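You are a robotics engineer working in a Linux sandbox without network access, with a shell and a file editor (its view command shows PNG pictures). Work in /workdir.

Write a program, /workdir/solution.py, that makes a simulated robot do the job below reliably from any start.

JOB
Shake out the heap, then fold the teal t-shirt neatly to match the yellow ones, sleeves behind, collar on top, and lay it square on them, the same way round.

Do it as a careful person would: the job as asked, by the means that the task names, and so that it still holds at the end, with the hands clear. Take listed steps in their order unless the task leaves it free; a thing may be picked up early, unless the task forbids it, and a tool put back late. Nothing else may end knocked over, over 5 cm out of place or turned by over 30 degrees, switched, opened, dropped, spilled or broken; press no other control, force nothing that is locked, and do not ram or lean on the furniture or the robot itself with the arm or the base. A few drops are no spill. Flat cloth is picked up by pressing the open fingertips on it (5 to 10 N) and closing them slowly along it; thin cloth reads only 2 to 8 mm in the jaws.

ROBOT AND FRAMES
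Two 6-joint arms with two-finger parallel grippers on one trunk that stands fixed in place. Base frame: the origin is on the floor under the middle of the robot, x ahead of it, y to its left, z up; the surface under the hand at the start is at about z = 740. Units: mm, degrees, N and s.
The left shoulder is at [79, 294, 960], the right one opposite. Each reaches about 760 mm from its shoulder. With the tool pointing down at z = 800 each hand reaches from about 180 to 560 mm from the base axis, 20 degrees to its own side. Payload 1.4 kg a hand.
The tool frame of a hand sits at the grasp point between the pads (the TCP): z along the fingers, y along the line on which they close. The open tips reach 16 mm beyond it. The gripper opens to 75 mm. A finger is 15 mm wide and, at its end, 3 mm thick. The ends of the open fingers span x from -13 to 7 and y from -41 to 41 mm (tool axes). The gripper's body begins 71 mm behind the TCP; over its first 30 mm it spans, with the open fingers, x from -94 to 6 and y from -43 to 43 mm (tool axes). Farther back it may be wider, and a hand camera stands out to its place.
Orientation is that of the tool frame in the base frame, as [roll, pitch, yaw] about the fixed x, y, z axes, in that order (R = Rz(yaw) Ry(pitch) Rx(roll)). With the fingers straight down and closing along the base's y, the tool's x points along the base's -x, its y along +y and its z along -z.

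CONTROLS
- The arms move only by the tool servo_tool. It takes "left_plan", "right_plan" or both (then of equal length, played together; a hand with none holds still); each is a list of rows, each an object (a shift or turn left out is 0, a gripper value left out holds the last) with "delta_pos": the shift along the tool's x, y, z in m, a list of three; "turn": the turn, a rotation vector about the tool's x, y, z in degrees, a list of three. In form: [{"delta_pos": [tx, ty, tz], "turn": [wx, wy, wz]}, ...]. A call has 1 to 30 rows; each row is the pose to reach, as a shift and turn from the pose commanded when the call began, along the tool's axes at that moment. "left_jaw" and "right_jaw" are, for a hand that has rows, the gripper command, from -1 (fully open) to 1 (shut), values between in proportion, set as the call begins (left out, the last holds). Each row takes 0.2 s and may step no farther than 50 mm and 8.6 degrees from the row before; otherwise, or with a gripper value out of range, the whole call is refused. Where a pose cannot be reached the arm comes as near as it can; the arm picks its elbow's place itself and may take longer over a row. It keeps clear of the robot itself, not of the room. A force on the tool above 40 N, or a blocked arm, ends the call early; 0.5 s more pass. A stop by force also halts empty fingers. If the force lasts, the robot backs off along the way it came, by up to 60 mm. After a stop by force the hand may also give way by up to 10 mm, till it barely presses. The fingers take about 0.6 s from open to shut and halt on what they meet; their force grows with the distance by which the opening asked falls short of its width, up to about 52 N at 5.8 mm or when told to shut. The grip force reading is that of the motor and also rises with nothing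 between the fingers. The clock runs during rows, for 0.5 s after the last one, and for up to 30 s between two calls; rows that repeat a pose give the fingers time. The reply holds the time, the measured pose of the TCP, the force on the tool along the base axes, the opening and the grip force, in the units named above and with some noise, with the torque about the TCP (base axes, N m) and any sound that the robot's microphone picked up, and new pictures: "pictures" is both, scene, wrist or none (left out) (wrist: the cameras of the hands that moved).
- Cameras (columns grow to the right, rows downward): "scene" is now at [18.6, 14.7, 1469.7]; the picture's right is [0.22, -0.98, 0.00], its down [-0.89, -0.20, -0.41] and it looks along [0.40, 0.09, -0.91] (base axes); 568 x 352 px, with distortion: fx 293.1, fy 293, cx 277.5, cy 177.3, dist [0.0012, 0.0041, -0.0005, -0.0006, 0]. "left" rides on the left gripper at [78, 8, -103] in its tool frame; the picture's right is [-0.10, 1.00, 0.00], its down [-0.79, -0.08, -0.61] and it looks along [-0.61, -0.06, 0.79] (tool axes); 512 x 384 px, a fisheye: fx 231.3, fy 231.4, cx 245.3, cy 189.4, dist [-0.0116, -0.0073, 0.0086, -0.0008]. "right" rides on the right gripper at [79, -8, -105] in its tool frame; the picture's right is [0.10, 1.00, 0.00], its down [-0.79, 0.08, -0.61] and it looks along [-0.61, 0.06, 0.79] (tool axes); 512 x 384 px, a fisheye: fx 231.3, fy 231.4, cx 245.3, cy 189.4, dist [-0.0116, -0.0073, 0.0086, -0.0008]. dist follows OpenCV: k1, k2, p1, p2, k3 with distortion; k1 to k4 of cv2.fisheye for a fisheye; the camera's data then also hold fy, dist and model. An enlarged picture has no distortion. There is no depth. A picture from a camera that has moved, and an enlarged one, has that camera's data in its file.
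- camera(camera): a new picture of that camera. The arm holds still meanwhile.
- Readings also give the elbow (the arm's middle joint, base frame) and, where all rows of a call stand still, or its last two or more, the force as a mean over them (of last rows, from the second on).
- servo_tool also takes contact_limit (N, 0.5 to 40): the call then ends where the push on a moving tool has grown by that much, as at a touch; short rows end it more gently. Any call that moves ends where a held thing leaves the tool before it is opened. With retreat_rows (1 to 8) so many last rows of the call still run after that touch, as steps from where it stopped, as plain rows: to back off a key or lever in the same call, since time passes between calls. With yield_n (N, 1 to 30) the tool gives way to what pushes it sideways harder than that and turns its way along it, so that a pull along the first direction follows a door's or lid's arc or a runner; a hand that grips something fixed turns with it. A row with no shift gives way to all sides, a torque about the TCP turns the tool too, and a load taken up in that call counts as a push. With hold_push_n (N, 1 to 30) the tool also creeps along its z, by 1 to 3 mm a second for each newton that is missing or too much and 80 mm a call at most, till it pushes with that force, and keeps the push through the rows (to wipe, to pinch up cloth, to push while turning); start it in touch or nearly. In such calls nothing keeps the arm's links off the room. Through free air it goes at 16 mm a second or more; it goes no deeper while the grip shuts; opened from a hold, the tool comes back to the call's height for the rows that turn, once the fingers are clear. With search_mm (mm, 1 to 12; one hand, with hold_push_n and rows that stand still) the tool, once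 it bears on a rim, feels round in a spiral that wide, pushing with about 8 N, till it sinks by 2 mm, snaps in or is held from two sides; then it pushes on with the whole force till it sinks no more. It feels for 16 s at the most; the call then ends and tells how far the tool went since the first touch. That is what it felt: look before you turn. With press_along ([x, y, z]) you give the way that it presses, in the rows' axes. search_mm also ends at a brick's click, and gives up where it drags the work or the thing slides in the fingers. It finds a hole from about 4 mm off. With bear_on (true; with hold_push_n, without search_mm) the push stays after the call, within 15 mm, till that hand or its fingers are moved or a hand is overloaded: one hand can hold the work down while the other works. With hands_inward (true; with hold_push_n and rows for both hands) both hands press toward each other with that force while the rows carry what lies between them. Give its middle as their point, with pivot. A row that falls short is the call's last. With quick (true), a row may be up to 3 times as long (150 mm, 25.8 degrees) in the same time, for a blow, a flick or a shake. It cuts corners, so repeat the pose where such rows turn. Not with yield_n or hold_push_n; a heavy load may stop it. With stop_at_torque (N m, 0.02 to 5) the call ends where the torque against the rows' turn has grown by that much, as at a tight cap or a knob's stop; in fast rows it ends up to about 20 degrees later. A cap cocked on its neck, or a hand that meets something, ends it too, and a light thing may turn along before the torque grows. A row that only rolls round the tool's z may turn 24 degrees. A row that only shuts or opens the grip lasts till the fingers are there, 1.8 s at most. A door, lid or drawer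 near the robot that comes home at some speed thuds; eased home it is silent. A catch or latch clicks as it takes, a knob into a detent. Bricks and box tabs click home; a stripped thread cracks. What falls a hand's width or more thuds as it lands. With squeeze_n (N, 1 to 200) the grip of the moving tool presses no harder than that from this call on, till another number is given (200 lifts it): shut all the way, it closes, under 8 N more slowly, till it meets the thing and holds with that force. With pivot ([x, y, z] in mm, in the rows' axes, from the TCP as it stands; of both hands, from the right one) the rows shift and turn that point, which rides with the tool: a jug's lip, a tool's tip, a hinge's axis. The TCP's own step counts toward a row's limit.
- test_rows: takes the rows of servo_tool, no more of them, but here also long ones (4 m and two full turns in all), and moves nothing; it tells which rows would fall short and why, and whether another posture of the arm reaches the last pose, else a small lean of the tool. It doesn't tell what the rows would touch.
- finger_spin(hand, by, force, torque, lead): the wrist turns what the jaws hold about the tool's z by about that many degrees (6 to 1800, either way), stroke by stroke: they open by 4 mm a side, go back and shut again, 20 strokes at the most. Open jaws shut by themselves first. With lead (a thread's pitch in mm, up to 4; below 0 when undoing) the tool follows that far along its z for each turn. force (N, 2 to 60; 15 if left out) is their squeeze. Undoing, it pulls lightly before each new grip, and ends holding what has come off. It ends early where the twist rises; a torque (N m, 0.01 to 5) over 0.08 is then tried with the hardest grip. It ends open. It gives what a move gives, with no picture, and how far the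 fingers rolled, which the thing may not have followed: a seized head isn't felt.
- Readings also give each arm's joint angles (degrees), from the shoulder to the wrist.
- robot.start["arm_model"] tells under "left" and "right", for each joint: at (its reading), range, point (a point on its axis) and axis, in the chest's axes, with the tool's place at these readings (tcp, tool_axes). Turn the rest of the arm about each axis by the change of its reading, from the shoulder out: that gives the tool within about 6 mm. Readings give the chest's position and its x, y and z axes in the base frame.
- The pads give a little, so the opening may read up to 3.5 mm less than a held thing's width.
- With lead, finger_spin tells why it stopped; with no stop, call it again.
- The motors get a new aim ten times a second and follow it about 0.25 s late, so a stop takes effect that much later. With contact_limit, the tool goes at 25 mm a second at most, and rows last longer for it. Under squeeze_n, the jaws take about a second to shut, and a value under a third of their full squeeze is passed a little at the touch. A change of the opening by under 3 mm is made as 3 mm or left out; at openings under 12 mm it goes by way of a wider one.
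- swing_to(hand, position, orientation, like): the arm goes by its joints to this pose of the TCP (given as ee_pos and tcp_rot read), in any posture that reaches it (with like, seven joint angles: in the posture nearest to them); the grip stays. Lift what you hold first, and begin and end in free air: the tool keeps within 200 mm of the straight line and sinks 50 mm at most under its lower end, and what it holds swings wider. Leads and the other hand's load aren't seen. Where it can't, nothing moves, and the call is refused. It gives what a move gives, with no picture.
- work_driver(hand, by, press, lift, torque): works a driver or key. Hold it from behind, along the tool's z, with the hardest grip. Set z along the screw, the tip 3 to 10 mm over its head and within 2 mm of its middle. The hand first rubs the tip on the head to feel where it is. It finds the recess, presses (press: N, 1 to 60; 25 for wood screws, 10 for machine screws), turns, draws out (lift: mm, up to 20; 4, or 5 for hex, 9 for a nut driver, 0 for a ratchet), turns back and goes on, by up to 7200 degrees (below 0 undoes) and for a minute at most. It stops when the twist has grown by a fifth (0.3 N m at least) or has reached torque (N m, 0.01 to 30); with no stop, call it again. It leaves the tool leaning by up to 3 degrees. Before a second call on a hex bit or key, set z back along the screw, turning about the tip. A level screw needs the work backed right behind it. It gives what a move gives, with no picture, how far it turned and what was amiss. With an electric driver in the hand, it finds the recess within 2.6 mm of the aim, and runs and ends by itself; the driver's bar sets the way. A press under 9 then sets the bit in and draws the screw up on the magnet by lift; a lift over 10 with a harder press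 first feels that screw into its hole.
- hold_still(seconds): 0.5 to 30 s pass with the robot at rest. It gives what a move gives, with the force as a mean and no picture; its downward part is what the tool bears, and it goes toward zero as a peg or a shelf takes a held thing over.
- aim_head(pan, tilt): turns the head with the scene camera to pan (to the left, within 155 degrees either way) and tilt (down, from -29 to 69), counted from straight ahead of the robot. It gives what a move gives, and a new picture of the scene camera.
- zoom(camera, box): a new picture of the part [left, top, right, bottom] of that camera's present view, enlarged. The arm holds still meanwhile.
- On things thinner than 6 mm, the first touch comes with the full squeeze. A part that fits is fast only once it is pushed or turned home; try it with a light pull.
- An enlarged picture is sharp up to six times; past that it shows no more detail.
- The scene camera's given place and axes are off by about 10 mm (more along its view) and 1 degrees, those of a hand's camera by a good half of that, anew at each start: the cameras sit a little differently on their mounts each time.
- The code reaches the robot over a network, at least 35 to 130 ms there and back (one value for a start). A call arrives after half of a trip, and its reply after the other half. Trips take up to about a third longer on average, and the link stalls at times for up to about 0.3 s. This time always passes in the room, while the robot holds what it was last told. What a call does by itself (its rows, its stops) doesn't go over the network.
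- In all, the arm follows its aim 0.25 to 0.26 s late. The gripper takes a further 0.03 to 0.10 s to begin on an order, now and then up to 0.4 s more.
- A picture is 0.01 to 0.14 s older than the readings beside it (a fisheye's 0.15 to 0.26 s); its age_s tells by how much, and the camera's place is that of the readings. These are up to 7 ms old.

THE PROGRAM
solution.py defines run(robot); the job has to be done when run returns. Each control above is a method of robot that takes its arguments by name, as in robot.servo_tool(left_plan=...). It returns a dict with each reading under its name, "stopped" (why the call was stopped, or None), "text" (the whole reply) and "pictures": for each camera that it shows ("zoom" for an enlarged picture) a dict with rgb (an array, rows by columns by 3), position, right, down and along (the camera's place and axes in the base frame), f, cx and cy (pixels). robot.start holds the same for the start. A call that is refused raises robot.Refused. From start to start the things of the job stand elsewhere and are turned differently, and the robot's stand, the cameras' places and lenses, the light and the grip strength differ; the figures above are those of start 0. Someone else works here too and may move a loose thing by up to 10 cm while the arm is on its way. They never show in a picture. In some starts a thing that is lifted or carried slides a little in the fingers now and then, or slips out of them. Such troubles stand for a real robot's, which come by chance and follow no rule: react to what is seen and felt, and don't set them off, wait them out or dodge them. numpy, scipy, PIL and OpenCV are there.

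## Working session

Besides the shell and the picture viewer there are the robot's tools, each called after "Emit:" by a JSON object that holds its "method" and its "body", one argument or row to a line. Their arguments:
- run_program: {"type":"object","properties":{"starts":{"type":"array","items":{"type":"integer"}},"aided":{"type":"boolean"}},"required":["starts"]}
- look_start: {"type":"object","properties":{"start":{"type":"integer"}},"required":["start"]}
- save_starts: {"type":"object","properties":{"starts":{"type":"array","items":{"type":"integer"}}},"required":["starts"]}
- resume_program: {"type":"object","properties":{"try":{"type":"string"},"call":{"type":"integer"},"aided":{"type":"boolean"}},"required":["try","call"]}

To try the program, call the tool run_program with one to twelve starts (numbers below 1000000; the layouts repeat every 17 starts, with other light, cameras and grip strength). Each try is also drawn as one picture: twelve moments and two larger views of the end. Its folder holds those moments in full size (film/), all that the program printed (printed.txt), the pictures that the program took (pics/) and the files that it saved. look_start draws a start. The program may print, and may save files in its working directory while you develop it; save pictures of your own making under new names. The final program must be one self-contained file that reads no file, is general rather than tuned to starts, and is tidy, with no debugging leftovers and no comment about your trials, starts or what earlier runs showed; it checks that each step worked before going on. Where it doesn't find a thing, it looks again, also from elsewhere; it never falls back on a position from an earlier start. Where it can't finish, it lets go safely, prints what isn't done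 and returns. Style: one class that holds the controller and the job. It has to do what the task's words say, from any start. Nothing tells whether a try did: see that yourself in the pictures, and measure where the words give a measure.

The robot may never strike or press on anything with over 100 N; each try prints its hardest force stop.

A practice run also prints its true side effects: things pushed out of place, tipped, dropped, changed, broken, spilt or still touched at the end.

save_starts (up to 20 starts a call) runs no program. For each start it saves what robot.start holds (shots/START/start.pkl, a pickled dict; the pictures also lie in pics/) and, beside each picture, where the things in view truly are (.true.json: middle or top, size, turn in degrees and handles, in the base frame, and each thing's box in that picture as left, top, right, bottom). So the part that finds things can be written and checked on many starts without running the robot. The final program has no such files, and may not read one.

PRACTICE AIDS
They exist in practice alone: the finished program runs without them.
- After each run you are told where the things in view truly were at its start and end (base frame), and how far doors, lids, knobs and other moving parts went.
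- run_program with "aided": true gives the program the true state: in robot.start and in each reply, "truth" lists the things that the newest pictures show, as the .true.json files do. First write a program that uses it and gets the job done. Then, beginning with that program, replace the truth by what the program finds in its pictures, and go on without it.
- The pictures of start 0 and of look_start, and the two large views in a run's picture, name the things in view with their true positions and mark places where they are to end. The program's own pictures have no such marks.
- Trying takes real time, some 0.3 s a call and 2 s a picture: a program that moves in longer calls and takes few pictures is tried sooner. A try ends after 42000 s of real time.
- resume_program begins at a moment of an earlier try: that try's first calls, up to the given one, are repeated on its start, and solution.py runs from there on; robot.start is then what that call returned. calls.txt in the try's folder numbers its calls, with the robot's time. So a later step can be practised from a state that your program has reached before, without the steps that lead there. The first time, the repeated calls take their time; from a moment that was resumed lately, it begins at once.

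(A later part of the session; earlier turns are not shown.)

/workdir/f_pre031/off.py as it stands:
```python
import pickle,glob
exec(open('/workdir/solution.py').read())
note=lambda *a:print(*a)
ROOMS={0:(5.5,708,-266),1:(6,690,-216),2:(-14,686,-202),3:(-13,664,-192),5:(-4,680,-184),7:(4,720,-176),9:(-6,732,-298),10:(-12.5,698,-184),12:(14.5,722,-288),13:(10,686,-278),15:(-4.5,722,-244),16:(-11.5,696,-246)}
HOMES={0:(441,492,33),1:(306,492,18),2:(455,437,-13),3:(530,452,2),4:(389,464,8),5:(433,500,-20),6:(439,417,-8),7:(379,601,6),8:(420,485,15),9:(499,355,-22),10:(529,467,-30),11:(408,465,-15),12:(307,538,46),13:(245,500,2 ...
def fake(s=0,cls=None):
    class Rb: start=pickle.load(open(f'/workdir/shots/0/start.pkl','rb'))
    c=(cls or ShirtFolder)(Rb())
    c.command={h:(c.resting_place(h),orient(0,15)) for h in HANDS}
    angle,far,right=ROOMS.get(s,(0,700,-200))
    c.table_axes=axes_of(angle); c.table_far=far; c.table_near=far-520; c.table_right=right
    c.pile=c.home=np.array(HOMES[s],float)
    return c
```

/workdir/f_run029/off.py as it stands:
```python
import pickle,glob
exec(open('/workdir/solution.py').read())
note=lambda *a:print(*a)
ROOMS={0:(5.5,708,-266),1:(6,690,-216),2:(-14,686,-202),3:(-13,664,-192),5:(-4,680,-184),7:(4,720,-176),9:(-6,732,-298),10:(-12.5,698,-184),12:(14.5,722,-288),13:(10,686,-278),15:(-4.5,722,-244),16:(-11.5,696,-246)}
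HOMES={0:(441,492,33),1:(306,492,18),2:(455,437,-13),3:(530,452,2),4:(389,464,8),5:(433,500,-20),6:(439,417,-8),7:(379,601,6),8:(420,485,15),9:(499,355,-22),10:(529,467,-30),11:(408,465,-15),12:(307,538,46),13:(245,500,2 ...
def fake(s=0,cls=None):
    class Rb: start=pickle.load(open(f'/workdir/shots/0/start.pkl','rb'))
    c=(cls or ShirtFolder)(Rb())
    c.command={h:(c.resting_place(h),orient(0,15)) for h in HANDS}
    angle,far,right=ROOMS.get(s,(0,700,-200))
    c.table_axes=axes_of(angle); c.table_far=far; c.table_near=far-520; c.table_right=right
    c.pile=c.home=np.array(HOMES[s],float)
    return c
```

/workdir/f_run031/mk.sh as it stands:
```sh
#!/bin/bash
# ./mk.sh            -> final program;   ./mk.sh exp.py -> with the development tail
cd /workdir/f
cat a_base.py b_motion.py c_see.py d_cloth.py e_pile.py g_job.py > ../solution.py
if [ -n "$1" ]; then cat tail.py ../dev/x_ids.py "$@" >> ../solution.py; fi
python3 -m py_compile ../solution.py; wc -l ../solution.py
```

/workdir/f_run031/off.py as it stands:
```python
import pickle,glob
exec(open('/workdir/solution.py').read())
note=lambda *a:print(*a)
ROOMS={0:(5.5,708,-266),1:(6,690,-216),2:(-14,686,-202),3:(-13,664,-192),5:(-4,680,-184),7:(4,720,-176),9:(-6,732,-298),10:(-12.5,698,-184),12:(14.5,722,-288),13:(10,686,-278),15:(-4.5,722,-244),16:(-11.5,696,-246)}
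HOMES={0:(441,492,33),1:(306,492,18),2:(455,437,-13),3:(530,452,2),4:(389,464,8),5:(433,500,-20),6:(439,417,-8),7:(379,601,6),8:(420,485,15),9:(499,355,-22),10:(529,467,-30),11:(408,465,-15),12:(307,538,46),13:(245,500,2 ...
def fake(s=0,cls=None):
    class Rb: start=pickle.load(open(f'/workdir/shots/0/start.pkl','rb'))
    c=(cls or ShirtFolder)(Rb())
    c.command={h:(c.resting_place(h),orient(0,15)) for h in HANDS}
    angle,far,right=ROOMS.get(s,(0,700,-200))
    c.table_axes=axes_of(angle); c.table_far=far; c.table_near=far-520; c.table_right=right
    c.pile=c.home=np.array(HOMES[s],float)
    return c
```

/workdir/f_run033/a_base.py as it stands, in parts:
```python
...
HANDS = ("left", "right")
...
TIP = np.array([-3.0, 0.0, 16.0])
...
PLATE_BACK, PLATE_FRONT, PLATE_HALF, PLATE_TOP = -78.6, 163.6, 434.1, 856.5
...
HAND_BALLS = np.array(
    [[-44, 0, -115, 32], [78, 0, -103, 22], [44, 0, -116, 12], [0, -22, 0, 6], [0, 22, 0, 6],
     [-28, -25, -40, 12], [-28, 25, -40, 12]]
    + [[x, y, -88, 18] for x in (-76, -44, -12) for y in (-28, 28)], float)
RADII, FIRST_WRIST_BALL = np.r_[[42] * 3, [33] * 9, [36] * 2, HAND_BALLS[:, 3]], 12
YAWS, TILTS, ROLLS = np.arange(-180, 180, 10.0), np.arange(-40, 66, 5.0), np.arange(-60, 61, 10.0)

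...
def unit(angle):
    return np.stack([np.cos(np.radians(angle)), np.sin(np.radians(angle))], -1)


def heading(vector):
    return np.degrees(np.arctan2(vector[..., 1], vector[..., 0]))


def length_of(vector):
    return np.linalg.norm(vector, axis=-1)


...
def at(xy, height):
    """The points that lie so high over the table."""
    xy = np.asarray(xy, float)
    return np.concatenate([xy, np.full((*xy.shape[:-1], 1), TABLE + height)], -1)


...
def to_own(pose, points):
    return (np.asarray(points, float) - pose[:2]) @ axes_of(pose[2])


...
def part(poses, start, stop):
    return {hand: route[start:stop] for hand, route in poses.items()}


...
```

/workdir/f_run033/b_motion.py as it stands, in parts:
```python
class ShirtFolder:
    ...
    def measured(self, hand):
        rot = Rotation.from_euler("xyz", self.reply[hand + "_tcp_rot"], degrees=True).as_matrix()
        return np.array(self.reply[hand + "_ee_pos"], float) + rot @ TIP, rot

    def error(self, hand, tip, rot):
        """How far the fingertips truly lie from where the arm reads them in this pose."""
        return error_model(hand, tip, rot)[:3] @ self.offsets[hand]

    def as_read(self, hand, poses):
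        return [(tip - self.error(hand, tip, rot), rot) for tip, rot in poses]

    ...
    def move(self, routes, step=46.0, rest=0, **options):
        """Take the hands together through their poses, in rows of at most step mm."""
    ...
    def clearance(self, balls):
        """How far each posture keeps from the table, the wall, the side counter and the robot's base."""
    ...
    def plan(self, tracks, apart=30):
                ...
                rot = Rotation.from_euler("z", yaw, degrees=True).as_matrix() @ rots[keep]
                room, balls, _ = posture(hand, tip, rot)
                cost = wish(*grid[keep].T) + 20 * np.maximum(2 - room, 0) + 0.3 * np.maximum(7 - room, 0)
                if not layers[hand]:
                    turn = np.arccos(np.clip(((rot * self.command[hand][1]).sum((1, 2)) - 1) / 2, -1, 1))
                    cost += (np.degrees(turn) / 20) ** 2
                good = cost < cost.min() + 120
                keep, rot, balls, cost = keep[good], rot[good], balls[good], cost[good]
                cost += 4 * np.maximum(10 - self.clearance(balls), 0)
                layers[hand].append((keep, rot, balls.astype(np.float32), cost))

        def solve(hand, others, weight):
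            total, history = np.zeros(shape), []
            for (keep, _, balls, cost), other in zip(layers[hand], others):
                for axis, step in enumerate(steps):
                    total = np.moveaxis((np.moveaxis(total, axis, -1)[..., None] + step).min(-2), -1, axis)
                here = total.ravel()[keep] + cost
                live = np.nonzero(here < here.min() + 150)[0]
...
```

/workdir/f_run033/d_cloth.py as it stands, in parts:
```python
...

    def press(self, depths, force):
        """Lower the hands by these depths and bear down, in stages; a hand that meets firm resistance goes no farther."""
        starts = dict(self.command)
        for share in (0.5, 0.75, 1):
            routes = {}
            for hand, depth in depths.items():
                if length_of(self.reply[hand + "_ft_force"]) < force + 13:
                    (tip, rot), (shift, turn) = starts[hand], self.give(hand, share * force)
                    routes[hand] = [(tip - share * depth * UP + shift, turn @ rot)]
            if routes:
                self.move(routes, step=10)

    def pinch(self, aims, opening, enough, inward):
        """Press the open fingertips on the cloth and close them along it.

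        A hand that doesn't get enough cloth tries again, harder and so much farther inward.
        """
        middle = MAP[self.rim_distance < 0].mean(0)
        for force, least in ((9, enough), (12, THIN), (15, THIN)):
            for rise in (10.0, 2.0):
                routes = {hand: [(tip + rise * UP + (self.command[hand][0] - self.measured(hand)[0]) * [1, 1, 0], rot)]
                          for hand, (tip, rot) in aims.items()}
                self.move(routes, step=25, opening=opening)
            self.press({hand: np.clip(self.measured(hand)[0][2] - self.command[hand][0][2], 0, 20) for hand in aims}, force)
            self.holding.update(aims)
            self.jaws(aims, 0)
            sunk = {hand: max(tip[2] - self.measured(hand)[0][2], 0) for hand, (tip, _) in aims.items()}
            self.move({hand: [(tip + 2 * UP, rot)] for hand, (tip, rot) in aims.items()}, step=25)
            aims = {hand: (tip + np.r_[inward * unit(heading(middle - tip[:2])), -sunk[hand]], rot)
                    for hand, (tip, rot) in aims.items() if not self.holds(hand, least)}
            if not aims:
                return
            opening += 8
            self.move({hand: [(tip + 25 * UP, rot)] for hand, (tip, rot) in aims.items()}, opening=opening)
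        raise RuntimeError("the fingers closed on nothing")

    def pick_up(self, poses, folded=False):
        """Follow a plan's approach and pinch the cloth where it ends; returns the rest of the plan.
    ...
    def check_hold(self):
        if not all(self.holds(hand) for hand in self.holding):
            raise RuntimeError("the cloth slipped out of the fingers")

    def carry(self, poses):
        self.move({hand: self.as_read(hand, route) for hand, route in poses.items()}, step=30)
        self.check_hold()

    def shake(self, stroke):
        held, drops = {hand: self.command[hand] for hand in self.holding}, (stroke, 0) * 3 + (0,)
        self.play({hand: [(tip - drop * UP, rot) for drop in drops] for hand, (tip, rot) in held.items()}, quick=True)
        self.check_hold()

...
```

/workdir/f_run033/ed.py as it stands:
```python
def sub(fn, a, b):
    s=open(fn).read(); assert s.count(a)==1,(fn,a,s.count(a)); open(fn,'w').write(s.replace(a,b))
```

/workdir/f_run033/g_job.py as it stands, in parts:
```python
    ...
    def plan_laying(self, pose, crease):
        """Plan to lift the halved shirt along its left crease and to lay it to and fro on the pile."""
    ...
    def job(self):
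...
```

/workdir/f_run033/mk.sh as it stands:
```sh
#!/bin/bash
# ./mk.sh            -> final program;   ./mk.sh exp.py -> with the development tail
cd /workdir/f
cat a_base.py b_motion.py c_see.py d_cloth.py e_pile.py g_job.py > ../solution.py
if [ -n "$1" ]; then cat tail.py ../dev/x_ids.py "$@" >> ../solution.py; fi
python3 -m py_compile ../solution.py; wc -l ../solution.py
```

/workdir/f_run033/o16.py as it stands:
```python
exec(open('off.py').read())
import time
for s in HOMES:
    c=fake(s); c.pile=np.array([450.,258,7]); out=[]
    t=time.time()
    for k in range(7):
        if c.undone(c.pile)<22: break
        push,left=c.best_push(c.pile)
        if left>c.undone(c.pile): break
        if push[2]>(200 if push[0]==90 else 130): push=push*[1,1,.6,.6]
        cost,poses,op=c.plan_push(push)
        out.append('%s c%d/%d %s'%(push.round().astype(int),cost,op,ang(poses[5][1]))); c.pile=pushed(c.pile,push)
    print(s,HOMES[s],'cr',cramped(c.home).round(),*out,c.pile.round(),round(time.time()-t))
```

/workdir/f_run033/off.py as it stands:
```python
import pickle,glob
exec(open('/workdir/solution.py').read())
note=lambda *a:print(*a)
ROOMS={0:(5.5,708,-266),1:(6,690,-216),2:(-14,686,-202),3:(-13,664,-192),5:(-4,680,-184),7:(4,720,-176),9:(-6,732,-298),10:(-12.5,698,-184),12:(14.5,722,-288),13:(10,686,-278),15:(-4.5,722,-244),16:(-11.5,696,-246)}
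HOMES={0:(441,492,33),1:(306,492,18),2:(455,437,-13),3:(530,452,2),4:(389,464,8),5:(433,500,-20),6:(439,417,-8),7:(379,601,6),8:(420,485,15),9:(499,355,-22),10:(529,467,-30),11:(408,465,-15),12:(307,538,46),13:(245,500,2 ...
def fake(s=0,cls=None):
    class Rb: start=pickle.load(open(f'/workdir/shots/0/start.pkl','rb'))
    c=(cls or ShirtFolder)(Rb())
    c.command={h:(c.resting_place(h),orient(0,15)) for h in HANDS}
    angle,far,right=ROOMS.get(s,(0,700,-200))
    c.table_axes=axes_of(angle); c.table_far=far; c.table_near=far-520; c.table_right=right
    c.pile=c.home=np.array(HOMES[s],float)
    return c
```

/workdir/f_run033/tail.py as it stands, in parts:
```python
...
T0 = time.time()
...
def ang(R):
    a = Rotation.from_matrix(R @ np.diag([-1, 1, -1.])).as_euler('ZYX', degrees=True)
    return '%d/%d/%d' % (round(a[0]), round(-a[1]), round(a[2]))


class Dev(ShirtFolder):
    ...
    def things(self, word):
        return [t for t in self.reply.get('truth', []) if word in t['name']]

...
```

```bash
cd /workdir/f; cat > p18.py <<'EOF'
from ed import sub
sub('b_motion.py', '''                cost += 4 * np.maximum(10 - self.clearance(balls), 0)
''', '''                over_plate = np.maximum(balls[:, CAMERA_BALL, ::2] - [PLATE_FRONT, PLATE_TOP + 40], 0)
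                cost += 4 * np.maximum(10 - self.clearance(balls), 0) + 0.15 * np.maximum(60 - length_of(over_plate), 0)
''')
sub('a_base.py', '''RADII, FIRST_WRIST_BALL = np.r_[[42] * 3, [33] * 9, [36] * 2, HAND_BALLS[:, 3]], 12
''', '''RADII, FIRST_WRIST_BALL, CAMERA_BALL = np.r_[[42] * 3, [33] * 9, [36] * 2, HAND_BALLS[:, 3]], 12, 15
''')
sub('d_cloth.py', '''        """Lower the hands by these depths and bear down, in stages; a hand that meets firm resistance goes no farther."""
        starts = dict(self.command)
        for share in (0.5, 0.75, 1):
            routes = {}
            for hand, depth in depths.items():
                if length_of(self.reply[hand + "_ft_force"]) < force + 13:
''', '''        """Bear down on what lies just under the hands, in stages; one that meets firm resistance goes no farther."""
        starts = dict(self.command)
        depths = {hand: np.clip(self.measured(hand)[0][2] - starts[hand][0][2], 0, 20) for hand in hands}
        for share in (0.4, 0.7, 1):
            routes = {}
            for hand, depth in depths.items():
                if length_of(self.reply[hand + "_ft_force"]) < 22:
''')
sub('d_cloth.py', 'def press(self, depths, force):', 'def press(self, hands, force):')
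sub('d_cloth.py', '''            self.press({hand: np.clip(self.measured(hand)[0][2] - self.command[hand][0][2], 0, 20) for hand in aims}, force)
''', '''            self.press(aims, force)
''')
EOF
python3 p18.py; grep -n "lay 2221" /dev/null; sed -n '/OP lay_on_pile/,/LETGO/p' ../runs/032_start2221/log.txt | head -40; cat ../dev/press.py
```

```text
OP lay_on_pile {'right': array([318.9, -63.3, 734. ]), 'left': array([419.8,  64. , 741. ])} {'right': '52/35/0', 'left': '52/-10/0'}
  aim r None q [-0.3 -0.  -0.1  0.9  0.5 -0.4] shift [ 0.7 -4.7 -2.9]
  aim l None q [ 0.6  0.8 -0.2  1.3 -0.1 -1.4] shift [-2.6  6.5 -4.1]
    press 9 t=109.7 real=1100 | r p=[325 -51 751] d=[ 6  4 12] F=[-4 -4  9] w=59.6 | l p=[417  60 749] d=[-6  0  2] F=[-8  3  2] w=60.1
    stage t=110.9 real=1144 | r p=[334 -41 750] d=[25 23 29] F=[-4 -4 15] w=59.6 | l p=[418  60 746] d=[ 1 -5 13] F=[-6  2  4] w=60.1
    stage t=111.9 real=1179 | r p=[338 -35 750] d=[34 33 39] F=[-4 -4 17] w=59.6 | l p=[418  60 746] d=[ 5 -8 19] F=[-8  3  6] w=59.8
    stage t=113.0 real=1214 | r p=[342 -30 750] d=[44 44 49] F=[-4 -5 19] w=59.6 | l p=[418  60 745] d=[  8 -10  24] F=[-5  2  8] w=60.1
  NOT HELD right 2.7 3.0
    press 12 t=122.7 real=1608 | r p=[319 -57 750] d=[ 0  5 11] F=[-5  0 13] w=68.2
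    stage t=123.9 real=1660 | r p=[318 -58 748] d=[12 17 29] F=[-10  -5  31] w=67.8
SHORT stopped in row 1 (right hand): the force on the tool passed its limit at 41 N (the readings are from after the stop); the commanded pose is now the measured one []
   at t=124.9 real=1706 | r p=[325 -60 750] d=[0 0 0] F=[-1 -2  1] w=20.4
LETGO
OP lay_on_pile {'right': array([321.2, -44.4, 734. ]), 'left': array([421.4,  74. , 741. ])} {'right': '50/35/0', 'left': '50/-10/0'}
  aim r None q [-0.3 -0.  -0.1  0.9  0.5 -0.4] shift [ 0.8 -4.6 -2.9]
  aim l None q [ 0.6  0.8 -0.2  1.3 -0.1 -1.4] shift [-2.9  6.3 -3.6]
    press 9 t=149.2 real=1880 | r p=[329 -33 752] d=[11  6 13] F=[ 1 -1  7] w=60.1 | l p=[425  67 754] d=[0 0 8] F=[-2  2  3] w=59.8
    stage t=150.5 real=1916 | r p=[336 -25 751] d=[28 24 31] F=[-2 -3 14] w=60.1 | l p=[423  68 746] d=[ 4 -4 15] F=[-5  2  5] w=59.8
    stage t=151.5 real=1944 | r p=[340 -20 751] d=[37 34 41] F=[ 0 -2 16] w=60.1 | l p=[423  67 744] d=[ 8 -8 22] F=[-3  2  8] w=59.8
    stage t=152.6 real=1973 | r p=[345 -15 750] d=[47 44 51] F=[-4 -4 19] w=60.1 | l p=[422  65 744] d=[ 11 -12  29] F=[-6  5 11] w=59.8
  held t=159.6 real=2195 | r p=[336 -23 753] d=[16 16 14] F=[ 2  1 -1] w=4.0 | l p=[425  59 747] d=[ 1 -9  0] F=[ 9 -3  0] w=5.0
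  carried t=165.7 real=2386 | r p=[ 276  317 1113] d=[ 5 -6 -1] F=[-2 -7 -3] w=3.8 | l p=[ 446  381 1103] d=[-5  0 -9] F=[-7 -8 -6] w=4.8
  carried t=170.9 real=2553 | r p=[363  82 951] d=[ 0  4 -8] F=[6 7 1] w=3.8 | l p=[532 129 963] d=[-8 -1  1] F=[-13   1  -4] w=4.8
  carried t=176.3 real=2668 | r p=[349 310 808] d=[ 1 -4 12] F=[ -5 -13   2] w=3.8 | l p=[533 315 797] d=[-8 -9  1] F=[-13  -2   0] w=4.8
  plan 1 l 3/0/0 3/0/0 3/0/0 3/0/0 3/0/0 3/0/0 3/5/0 3/10/0 3/10/0
   glide [359 206 835] miss [-1.  1. -2.] [-0.5  0.5 -0.2] F [0. 1. 4.]
   glide [356 206 787] miss [-4.  2. -3.] [-0.4  1.1 -0. ] F [1. 0. 4.]
   glide [364 205 839] miss [4. 0. 2.] [-0.8 -0.4 -0. ] F [ 1.  2. -4.]
   glide [363 282 835] miss [ 7.  1. -2.] [-0.5 -0.9  0.3] F [ 6. -1. -1.]
   glide [351 280 786] miss [-5. -0. -4.] [-0.4  1.2 -0. ] F [1. 2. 3.]
   glide [357 281 837] miss [1. 0. 0.] [-0.4 -0.1 -0. ] F [ 0. -0. -4.]
SEE 8 share 0.26 t=204 real=2827 [(0.28, 819.0, [[552, 261], [533, 226], [463, 284], [458, 207]])]
JUDGE [] edges [[-103.0, 109.0], [-100.0, 90.0]] extremes [[-108.0, 124.0], [-101.0, 92.0]] pile [450.7 247.3   2.9]
LAID centre [-2 -5 13] top 37.0 neck [106  -4   8] corners [102   8] [ 81 -26] [14 35] [  5 -41] open 0.28
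  plan 14 l -87/-10/0 -87/-15/0 -80/-15/0 -73/-15/0 -66/-15/0 -66/-10/0 -66/-5/0 -66/0/0 -66/5/0
  plan 25 l -17/10/40 -17/5/40 -10/5/40 -3/5/40 4/5/40 4/10/40 4/10/20 4/10/10 4/10/10
  push [90.  0. 95. 21.] cost 14 opening 75 -80/-15/0
   glide [483 109 746] miss [-5. -4. -4.] [-0.6  1.  -0.1] F [11. -8. -3.]
   glide [483 136 748] miss [-4. -3. -2.] [-0.   0.5 -0.3] F [ 2. -2. -3.]
   glide [502 178 747] miss [ 6. -4. -3.] [-0.8 -0.9 -0.1] F [11. -7. -3.]
import re,glob,sys
import numpy as np
for want in ('halve','lay_on_pile'):
  for fn in sorted(f for r in sys.argv[1:] for f in glob.glob(f'runs/{r}_start*/log.txt')):
    L=open(fn).read().splitlines()
    for i,l in enumerate(L):
        if l.startswith('OP '+want):
            o={'l':[],'r':[]}
            for m in L[i+1:]:
                if m.startswith('    press') or m.startswith('    stage') or m.startswith('  held'):
                    for h,p,d,F,w in re.findall(r'\| (\w) p=\[(.*?)\] d=\[(.*?)\] F=\[(.*?)\] w=([\d.]+)',m):
                        p,d,F=(np.array(x.split(),float) for x in (p,d,F))
                        o[h].append('w'+w if 'held' in m else '%d+%d:%d/%d'%(p[2]-740,d[2],F[2],np.linalg.norm(F)))
                if m.startswith('  held') or m.startswith('LETGO'): break
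            print(want[:3],fn[14:-8],*(['L']+o['l'] if want=='halve' else ['L']+o['l'][-2:]),' R',*o['r'])
```

```bash
cd /workdir/f; sed -i 's|for share in (0.4, 0.7, 1):|for share in (1 / 3, 2 / 3, 1):|' d_cloth.py
cat > x34.py <<'EOF'


BASE = ((1, 1.03), (0.9, 0.88), (0.62, 0.62), (0.35, 0.37), (0.12, 0.14))
LOW = ((1, 0.98), (0.87, 0.86), (0.6, 0.6), (0.35, 0.35), (0.12, 0.13))
VARIANTS = {
    'A': (BASE, 30, 0, None),
    'B': (BASE, 30, 1.5, None),
    'C': (LOW, 46, 1.5, None),
    'D': (LOW, 46, 0, 0.6),
    'E': (((1, 0.98), (0.87, 0.86), (0.66, 0.6), (0.44, 0.33), (0.2, 0.1)), 30, 1.5, None),
}


class Exp(Dev):
    def halve(self, poses):
        poses = self.pick_up(poses)
        self.carry(part(poses, 0, 3))
        names = list(VARIANTS) * 2
        shift = int(self.reply['time'] * 100) % 5
        for name in names[shift:] + names[:shift]:
            shares, step, pause, pre = VARIANTS[name]
            self.shake(40)
            lay = {}
            for hand, route in poses.items():
                end = route[10][0][:2]
                lay[hand] = [(at(end + back * 250 * unit(55), up * 250), route[5 + i][1]) for i, (back, up) in enumerate(shares)] + [route[10]]
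                lay[hand] = route[3:5] + [(at(end + (pre or 1) * 250 * unit(55), 258), route[6 if pre else 5][1])] + lay[hand]
            go = lambda p, **k: self.move({h: self.as_read(h, r) for h, r in p.items()}, **k)
            if name == 'A':
                lay = {h: r[:2] + r[3:] for h, r in lay.items()}
            if pause:
                go(part(lay, 0, 4), step=30)
                self.robot.hold_still(seconds=pause)
                go(part(lay, 4, None), step=step, pictures='scene')
            else:
                go(lay, step=step, pictures='scene')
            t = self.things('teal')[0]
            tips = [self.measured(h)[0] + self.error(h, *self.measured(h)) for h in HANDS]
            frame = np.r_[(tips[0] + tips[1])[:2] / 2, heading(tips[0] - tips[1]) - 90]
            note('VAR', name, to_own(frame, np.array(t['own_corners'])[:, :2]).round().astype(int).tolist(), to_own(frame, t['neck'][:2]).round(), t['top_z'] - 740,
                 [self.reply[h + '_width'] for h in HANDS], 'real', round(time.time() - T0))
            self.check_hold()
            go({h: [r[8], r[7], r[4], r[2]] for h, r in poses.items()}, step=46)
        raise SystemExit


def run(robot):
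    global MOST_LIFTS, MOST_GOES, REDO, LIFTS_TO_REFOLD
    MOST_LIFTS, MOST_GOES, REDO, LIFTS_TO_REFOLD = 3, 2, True, 7
    with suppress(SystemExit):
        Exp(robot).job()
EOF
./mk.sh x34.py
cat > o30.py <<'EOF'
exec(open('off.py').read())
for s,pose in ((4,(368,-135,42)),(4,(375,-130,55)),(4,(365,-120,48)),(4,(385,-130,62))):
    c=fake(s); c.pile=np.array([450.,pose[1]+390,7])
    c.plan_laying(np.r_[pose,0,0.],np.array([219,208.]))
EOF
python3 o30.py; python3 o16.py | grep -v "^  "
```

```text
1726 ../solution.py
0 (441, 492, 33) cr 0.0 [ 0  0 50 -6] c62/0 -86/0/40 [ 90  -3 143  19] c19/75 -85/-10/0 [90 -3 97 13] c11/75 -65/-15/0 [441. 492.  33.] 2
1 (306, 492, 18) cr 0.0 [ 90   0 140  38] c16/75 -75/-10/0 [ 90   5 136 -27] c5/75 -51/-15/0 [306. 492.  19.] 2
2 (455, 437, -13) cr 0.0 [ 90   1 179 -20] c12/75 -86/-15/0 [455. 437. -13.] 1
3 (530, 452, 2) cr 0.0 [  0   0  65 -14] c63/0 -90/-5/40 [ 90  -1 195   9] c16/75 -96/-15/0 [530. 452.   1.] 1
4 (389, 464, 8) cr 0.0 [ 90   7 129   3] c12/75 -82/-15/0 [90  7 86 -2] c11/75 -81/-15/0 [392. 465.   8.] 1
5 (433, 500, -20) cr 0.0 [ 90   0 110   6] c11/75 -81/-15/0 [ 90   2 134 -32] c25/75 -85/-15/0 [433. 500. -19.] 2
6 (439, 417, -8) cr 0.0 [ 90   4 159 -14] c12/75 -86/-15/0 [439. 417.  -7.] 1
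7 (379, 601, 6) cr 0.0 [ 90   5 210   0] c12/75 -83/-15/0 [ 90   5 140   0] c11/75 -83/-15/0 [379. 601.   7.] 2
8 (420, 485, 15) cr 0.0 [ 90  -2 137   3] c11/75 -82/-15/0 [90 -3 92  4] c11/75 -79/-15/0 [420. 485.  14.] 2
9 (499, 355, -22) cr 0.0 [ 0  0 35 -6] c62/0 -86/-5/40 [ 90   2  96 -23] c15/75 -96/-15/0 [499. 355. -22.] 1
10 (529, 467, -30) cr 0.0 [ 90  -7 134 -24] c13/75 -89/-15/0 [ 90  -7  93 -14] c48/0 -21/0/40 [525. 469. -31.] 2
11 (408, 465, -15) cr 0.0 [90  0 95 16] c12/75 -78/-15/0 [ 90   4 117 -36] c10/75 -76/-15/0 [408. 465. -13.] 2
12 (307, 538, 46) cr 0.0 [ 90  -1 189  25] c11/75 -79/-15/0 [ 90   0 131  14] c7/75 -55/-15/0 [307. 538.  46.] 2
13 (245, 500, 20) cr 29.0 [ 90   0 125  41] c26/75 -73/-10/0 [ 90   4 185 -24] c5/75 -46/-15/0 [273. 510.  24.] 2
14 (429, 460, 35) cr 0.0 [ 90   0  80 -13] c12/75 -87/-15/0 [ 90  -5 124  41] c16/75 -86/-15/0 [429. 460.  35.] 2
15 (525, 418, 1) cr 0.0 [  0   0  65 -11] c62/0 -88/0/40 [ 90  -2 158   3] c16/75 -93/-15/0 [525. 418.  -0.] 2
16 (566, 278, 9) cr 0.0 [  0   1 118   3] c60/0 -82/0/40 [566. 278.  10.] 1
```

```bash
cd /workdir/f; sed -i 's/c=fake(s);/c=fake(s,Dev);/' o30.py; python3 o30.py; grep -n -A8 "OP lay_on_pile" ../runs/032_start2231/log.txt | head -14; grep -B4 "OP lay_on_pile" ../runs/032_start2231/log.txt | head -5
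```

```text
  plan 69 r 42/35/0 42/30/10 42/30/20 42/30/30 36/30/40 30/30/50 14/35/60 14/30/50 24/30/40 24/30/30 23/30/30 18/30/30 14/30/30 11/30/30 10/35/30 10/35/30 10/30/20 10/25/10 | l 42/-10/0 42/-5/-10 42/-5/-20 42/-5/-30 36/0/-40 40/5/-40 44/10/-40 34/10/-30 24/0/-30 24/0/-30 23/0/-20 18/0/-20 14/0/-10 11/0/-10 10/0/-10 10/5/-10 10/10/-10 10/10/-10
  plan 73 r 55/35/0 55/30/10 55/30/10 55/30/20 45/30/30 34/35/50 14/40/60 14/35/50 24/30/40 24/30/30 23/30/30 18/30/30 14/30/30 11/30/30 10/35/30 10/35/30 10/30/20 10/25/10 | l 55/-10/0 55/-5/0 55/-5/-10 55/-5/-20 55/0/-30 44/5/-40 44/10/-40 34/10/-40 24/0/-30 24/0/-30 23/0/-20 18/0/-20 14/0/-10 11/0/-10 10/0/-10 10/5/-10 10/10/-10 10/10/-10
  plan 81 r 48/35/0 48/30/10 48/30/20 48/30/30 40/30/40 22/30/50 4/35/60 14/35/50 24/30/40 24/30/30 23/30/30 18/30/30 14/30/30 11/30/30 10/35/30 10/40/30 10/30/20 10/25/10 | l 48/-10/0 48/-5/-10 48/-5/-20 48/-5/-30 40/0/-40 42/5/-40 44/10/-50 34/10/-40 24/5/-30 24/0/-30 23/0/-20 18/0/-20 14/0/-10 11/0/-10 10/0/-10 10/10/-10 10/10/-10 10/10/-10
  plan 74 r 62/35/0 62/30/0 62/30/10 62/30/20 49/35/30 37/35/50 14/40/60 14/35/50 24/30/40 24/30/30 23/30/30 18/30/30 14/30/30 11/30/30 10/35/30 10/35/30 10/30/20 10/25/10 | l 62/-10/0 62/-5/0 62/-5/-10 62/-5/-20 49/0/-30 47/0/-40 44/10/-40 34/10/-40 24/0/-30 24/0/-30 23/0/-20 18/0/-20 14/0/-10 11/0/-10 10/0/-10 10/5/-10 10/10/-10 10/10/-10
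25:OP lay_on_pile {'right': array([307.8, -64.4, 734. ]), 'left': array([404.6,  59.9, 741. ])} {'right': '52/35/0', 'left': '52/-10/0'}
26-  aim r None q [ 0.8 -0.4  0.2 -1.6  2.  -0.6] shift [6.2 3.1 6.1]
27-  aim l None q [ 0.5 -0.1  0.2 -0.7  1.3 -3.2] shift [ 3.7 -2.8  1.3]
28-SHORT stopped in row 2 (right hand): the force on the tool passed its limit at 60 N (the readings are from after the stop) (hand on the robot's body); the commanded pose is now the measured one []
29-   at t=88.6 real=757 | r p=[294 -74 751] d=[0 0 0] F=[ 2 -2 -8] w=59.8 | l p=[405  59 779] d=[0 0 0] F=[-2  2 -2] w=59.8
30-LETGO
31-SEE 5 share 0.44 t=96 real=778 [(0.54, 765.0, [[338, 121], [605, -73], [577, -148], [287, 63]])]
32-JUDGE ['the t-shirt does not lie folded on the pile']
33-SEE 6 share 0.51 t=98 real=783 [(0.54, 765.0, [[338, 121], [605, -73], [577, -148], [287, 63]])]
--
39:OP lay_on_pile {'right': array([307.7, -64.6, 734. ]), 'left': array([404.4,  59.5, 741. ])} {'right': '52/35/0', 'left': '52/-10/0'}
40-  aim r None q [ 0.8 -0.4  0.2 -1.6  2.  -0.6] shift [6.3 2.9 7.4]
41-  aim l None q [ 0.5 -0.1  0.2 -0.7  1.3 -3.2] shift [ 3.7 -2.8  1.3]
42-    press 9 t=112.9 real=849 | r p=[307 -61 739] d=[ 5  4 10] F=[-2 -1  6] w=59.8 | l p=[401  63 749] d=[ 0 -1  7] F=[-3  0  3] w=59.8
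PILE [445.2 256.4  10.6] [([447.0, 257.0], 11.0), ([458.0, 268.0], 8.0)]
SEE 4 share 0.51 t=80 real=736 [(0.54, 765.0, [[338, 121], [605, -73], [577, -148], [287, 63]])]
  FIT [ 375.4 -133.1   52.1   -1.4   -0.4] print gaps 5.8 8.0 [218.9 207.8] [0, 35, 16, 28, 4, 5]
  plan 73 r 52/35/0 52/30/0 52/30/10 52/30/20 44/30/30 26/30/40 18/35/60 18/30/50 28/30/40 28/30/30 26/30/30 22/30/30 18/30/30 15/30/30 14/30/30 14/35/30 14/30/20 14/25/10 | l 52/-10/0 52/-5/0 52/-5/-10 52/0/-20 44/5/-30 36/10/-40 38/15/-40 38/5/-40 28/0/-30 28/0/-30 26/0/-20 22/0/-10 18/0/0 15/0/0 14/0/0 14/5/0 14/10/0 14/10/0
OP lay_on_pile {'right': array([307.8, -64.4, 734. ]), 'left': array([404.6,  59.9, 741. ])} {'right': '52/35/0', 'left': '52/-10/0'}
```

```bash
cd /workdir/f; cat > o30.py <<'EOF'
exec(open('off.py').read())
for s,pose in ((4,(375.4,-133,52)),(4,(368,-135,42)),(4,(375,-130,55)),(4,(365,-120,48)),(4,(355,-120,50)),(4,(385,-130,62))):
    c=fake(s); c.pile=np.array([450.,pose[1]+390,7])
    poses,cost=c.plan_laying(np.r_[pose,0,0.],np.array([219,208.]))
    print(pose,round(cost),[(ang(r),(p+r@(HAND_BALLS[1,:3]-TIP)).round()[::2].tolist()) for p,r in poses['right'][:6]])
EOF
python3 o30.py; cat x33.py; cat ../runs/033_start*/log.txt | tail -30
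```

```text
(375.4, -133, 52) 70 [('32/20/0', [210.0, 986.0]), ('42/25/0', [216.0, 908.0]), ('52/35/0', [225.0, 825.0]), ('52/35/0', [225.0, 785.0]), ('52/30/10', [236.0, 871.0]), ('52/30/20', [254.0, 976.0])]
(368, -135, 42) 69 [('32/15/0', [219.0, 996.0]), ('42/20/0', [227.0, 918.0]), ('42/35/0', [213.0, 825.0]), ('42/35/0', [213.0, 785.0]), ('42/30/10', [221.0, 871.0]), ('42/30/20', [237.0, 976.0])]
(375, -130, 55) 73 [('35/20/0', [211.0, 986.0]), ('45/25/0', [216.0, 908.0]), ('55/35/0', [227.0, 825.0]), ('55/35/0', [227.0, 785.0]), ('55/30/10', [239.0, 871.0]), ('55/30/10', [239.0, 981.0])]
(365, -120, 48) 81 [('28/15/0', [210.0, 996.0]), ('48/20/0', [224.0, 918.0]), ('48/35/0', [212.0, 825.0]), ('48/35/0', [212.0, 785.0]), ('48/30/10', [222.0, 871.0]), ('48/30/20', [239.0, 976.0])]
(355, -120, 50) 83 [('30/15/0', [205.0, 996.0]), ('50/20/0', [215.0, 918.0]), ('60/35/0', [223.0, 825.0]), ('60/35/0', [223.0, 785.0]), ('60/30/10', [234.0, 871.0]), ('50/30/20', [231.0, 976.0])]
(385, -130, 62) 74 [('32/25/0', [203.0, 976.0]), ('52/30/0', [227.0, 897.0]), ('62/35/0', [243.0, 825.0]), ('62/35/0', [243.0, 785.0]), ('62/30/0', [239.0, 873.0]), ('62/30/10', [258.0, 981.0])]


def run(robot):
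    c = Dev(robot)
    c.park()
    c.move({'right': [(np.array([360, -64, 900.]), orient(52, 20)), (np.array([360, -64, 800.]), orient(52, 35))]}, opening=60)
    for y in (-70, -20, -120):
        for yaw, tilt in ((52, 35), (52, 42), (52, 28), (62, 35), (42, 35)):
            for z in (745, 780):
                if y != -70 and (z, yaw, tilt) != (745, 52, 35):
                    continue
                poses = [(np.array([x, y, z], float), orient(yaw, tilt)) for x in range(350, 200, -5)]
                r = robot.test_rows(right_plan=c.rows('right', poses))
                note(y, yaw, tilt, z, r['text'][:420].replace('\n', ' / '))
    c.move({'right': [(np.array([315, -64, 765.]), orient(52, 35))]}, step=10)
    note(c.reply['text'])
    c.face(np.array([250., -150]))
    r = c.enlarge(at([(80, 0), (80, -380), (380, 0), (380, -380)], 100))
    c.save('head', r['rgb'][..., ::-1])
    c.move({'left': [(np.array([420, 200, 900.]), orient(-100, 30)), (np.array([380, 120, 860.]), orient(-115, 40))]})
    c.save('left', robot.camera(camera='left')['pictures']['left']['rgb'][..., ::-1])
-70 52 42 780 right hand would fall short: row 18, 19, 20, 21, 22, 23, 24, 25, 26, 27, 28, 29, 30 (row 18: the arm would meet the robot's body; short by 5.0 mm and 0.0 degrees; no clear posture reaches the last pose from here)
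-70 52 28 745 right hand would fall short: row 20, 21, 22, 23, 24, 25, 26, 27, 28, 29, 30 (row 20: the arm would meet the robot's body; short by 6.0 mm and 0.0 degrees; no clear posture reaches the last pose from here)
-70 52 28 780 right hand would fall short: row 20, 21, 22, 23, 24, 25, 26, 27, 28, 29, 30 (row 20: the arm would meet the robot's body; short by 6.0 mm and 0.0 degrees; no clear posture reaches the last pose from here)
-70 62 35 745 right hand would fall short: row 24, 25, 26, 27, 28, 29, 30 (row 24: the arm would meet the robot's body; short by 7.0 mm and 0.0 degrees; no clear posture reaches the last pose from here)
-70 62 35 780 right hand would fall short: row 24, 25, 26, 27, 28, 29, 30 (row 24: the arm would meet the robot's body; short by 7.0 mm and 0.0 degrees; no clear posture reaches the last pose from here)
-70 42 35 745 right hand would fall short: row 15, 16, 17, 18, 19, 20, 21, 22, 23, 24, 25, 26, 27, 28, 29, 30 (row 15: the arm would meet the robot's body; short by 8.0 mm and 0.0 degrees; no clear posture reaches the last pose from here)
-70 42 35 780 right hand would fall short: row 15, 16, 17, 18, 19, 20, 21, 22, 23, 24, 25, 26, 27, 28, 29, 30 (row 15: the arm would meet the robot's body; short by 8.0 mm and 0.0 degrees; no clear posture reaches the last pose from here)
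-20 52 35 745 right hand would fall short: row 19, 20, 21, 22, 23, 24, 25, 26, 27, 28, 29, 30 (row 19: the arm would meet the robot's body; short by 6.0 mm and 0.0 degrees; no clear posture reaches the last pose from here)
-120 52 35 745 right hand would fall short: row 19, 20, 21, 22, 23, 24, 25, 26, 27, 28, 29, 30 (row 19: the arm would meet the robot's body; short by 6.0 mm and 0.0 degrees; no clear posture reaches the last pose from here)
time: 9.9
left_ee_pos: [300.4, 487.9, 985.2]
left_tcp_rot: [180.0, 9.1, -179.5]
left_ft_force: [-5.1, -4.7, -3.4]
left_moment: [0.03, 0.06, 0.08]
left_width: 74.9
left_grasp_force: 0.0
left_joint angles: [-36.2, 8.2, 0.0, 93.7, 70.7, 84.7, -35.3]
left_elbow: [106.0, 334.1, 1221.1]
right_ee_pos: [309.4, -74.2, 781.0]
right_tcp_rot: [179.8, 35.0, -127.4]
right_ft_force: [1.6, -0.9, 4.0]
right_moment: [-0.04, 0.07, 0.1]
right_width: 60.1
right_grasp_force: 0.0
right_joint angles: [39.9, 16.7, 0.0, 143.1, -14.1, 82.6, -10.5]
right_elbow: [133.8, -239.0, 1213.0]
right joints allow a turn about the tool's z of: [130.0, -110.0]
chest position: [0.0, -0.0, 960.1]
chest axes: [[1.0, 0.0, 0.0], [0.0, 1.0, 0.0], [0.0, 0.0, 1.0]]
head pan, tilt: [17.4, 66.8]
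```

```bash
cd /workdir/f; sed -i 's/np.maximum(60 - length_of(over_plate), 0)/np.maximum(65 - length_of(over_plate), 0)/' b_motion.py; ./mk.sh x34.py; python3 o30.py
```

```text
1726 ../solution.py
(375.4, -133, 52) 73 [('32/15/0', [216.0, 996.0]), ('42/15/0', [227.0, 928.0]), ('52/35/0', [225.0, 825.0]), ('52/35/0', [225.0, 785.0]), ('52/30/10', [236.0, 871.0]), ('52/30/20', [254.0, 976.0])]
(368, -135, 42) 72 [('32/15/0', [219.0, 996.0]), ('42/20/0', [227.0, 918.0]), ('52/35/0', [231.0, 825.0]), ('52/35/0', [231.0, 785.0]), ('52/30/10', [240.0, 871.0]), ('42/30/20', [237.0, 976.0])]
(375, -130, 55) 75 [('35/15/0', [218.0, 996.0]), ('45/15/0', [227.0, 928.0]), ('55/35/0', [227.0, 825.0]), ('55/35/0', [227.0, 785.0]), ('55/30/10', [239.0, 871.0]), ('55/30/10', [239.0, 981.0])]
(365, -120, 48) 82 [('28/15/0', [210.0, 996.0]), ('48/20/0', [224.0, 918.0]), ('58/35/0', [231.0, 825.0]), ('58/35/0', [231.0, 785.0]), ('58/30/10', [242.0, 871.0]), ('48/30/20', [239.0, 976.0])]
(355, -120, 50) 84 [('40/20/0', [210.0, 986.0]), ('60/25/0', [228.0, 908.0]), ('60/35/0', [223.0, 825.0]), ('60/35/0', [223.0, 785.0]), ('60/30/10', [234.0, 871.0]), ('50/30/20', [231.0, 976.0])]
(385, -130, 62) 75 [('32/25/0', [203.0, 976.0]), ('52/30/0', [227.0, 897.0]), ('62/35/0', [243.0, 825.0]), ('62/35/0', [243.0, 785.0]), ('62/30/0', [239.0, 873.0]), ('62/30/10', [258.0, 981.0])]
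```

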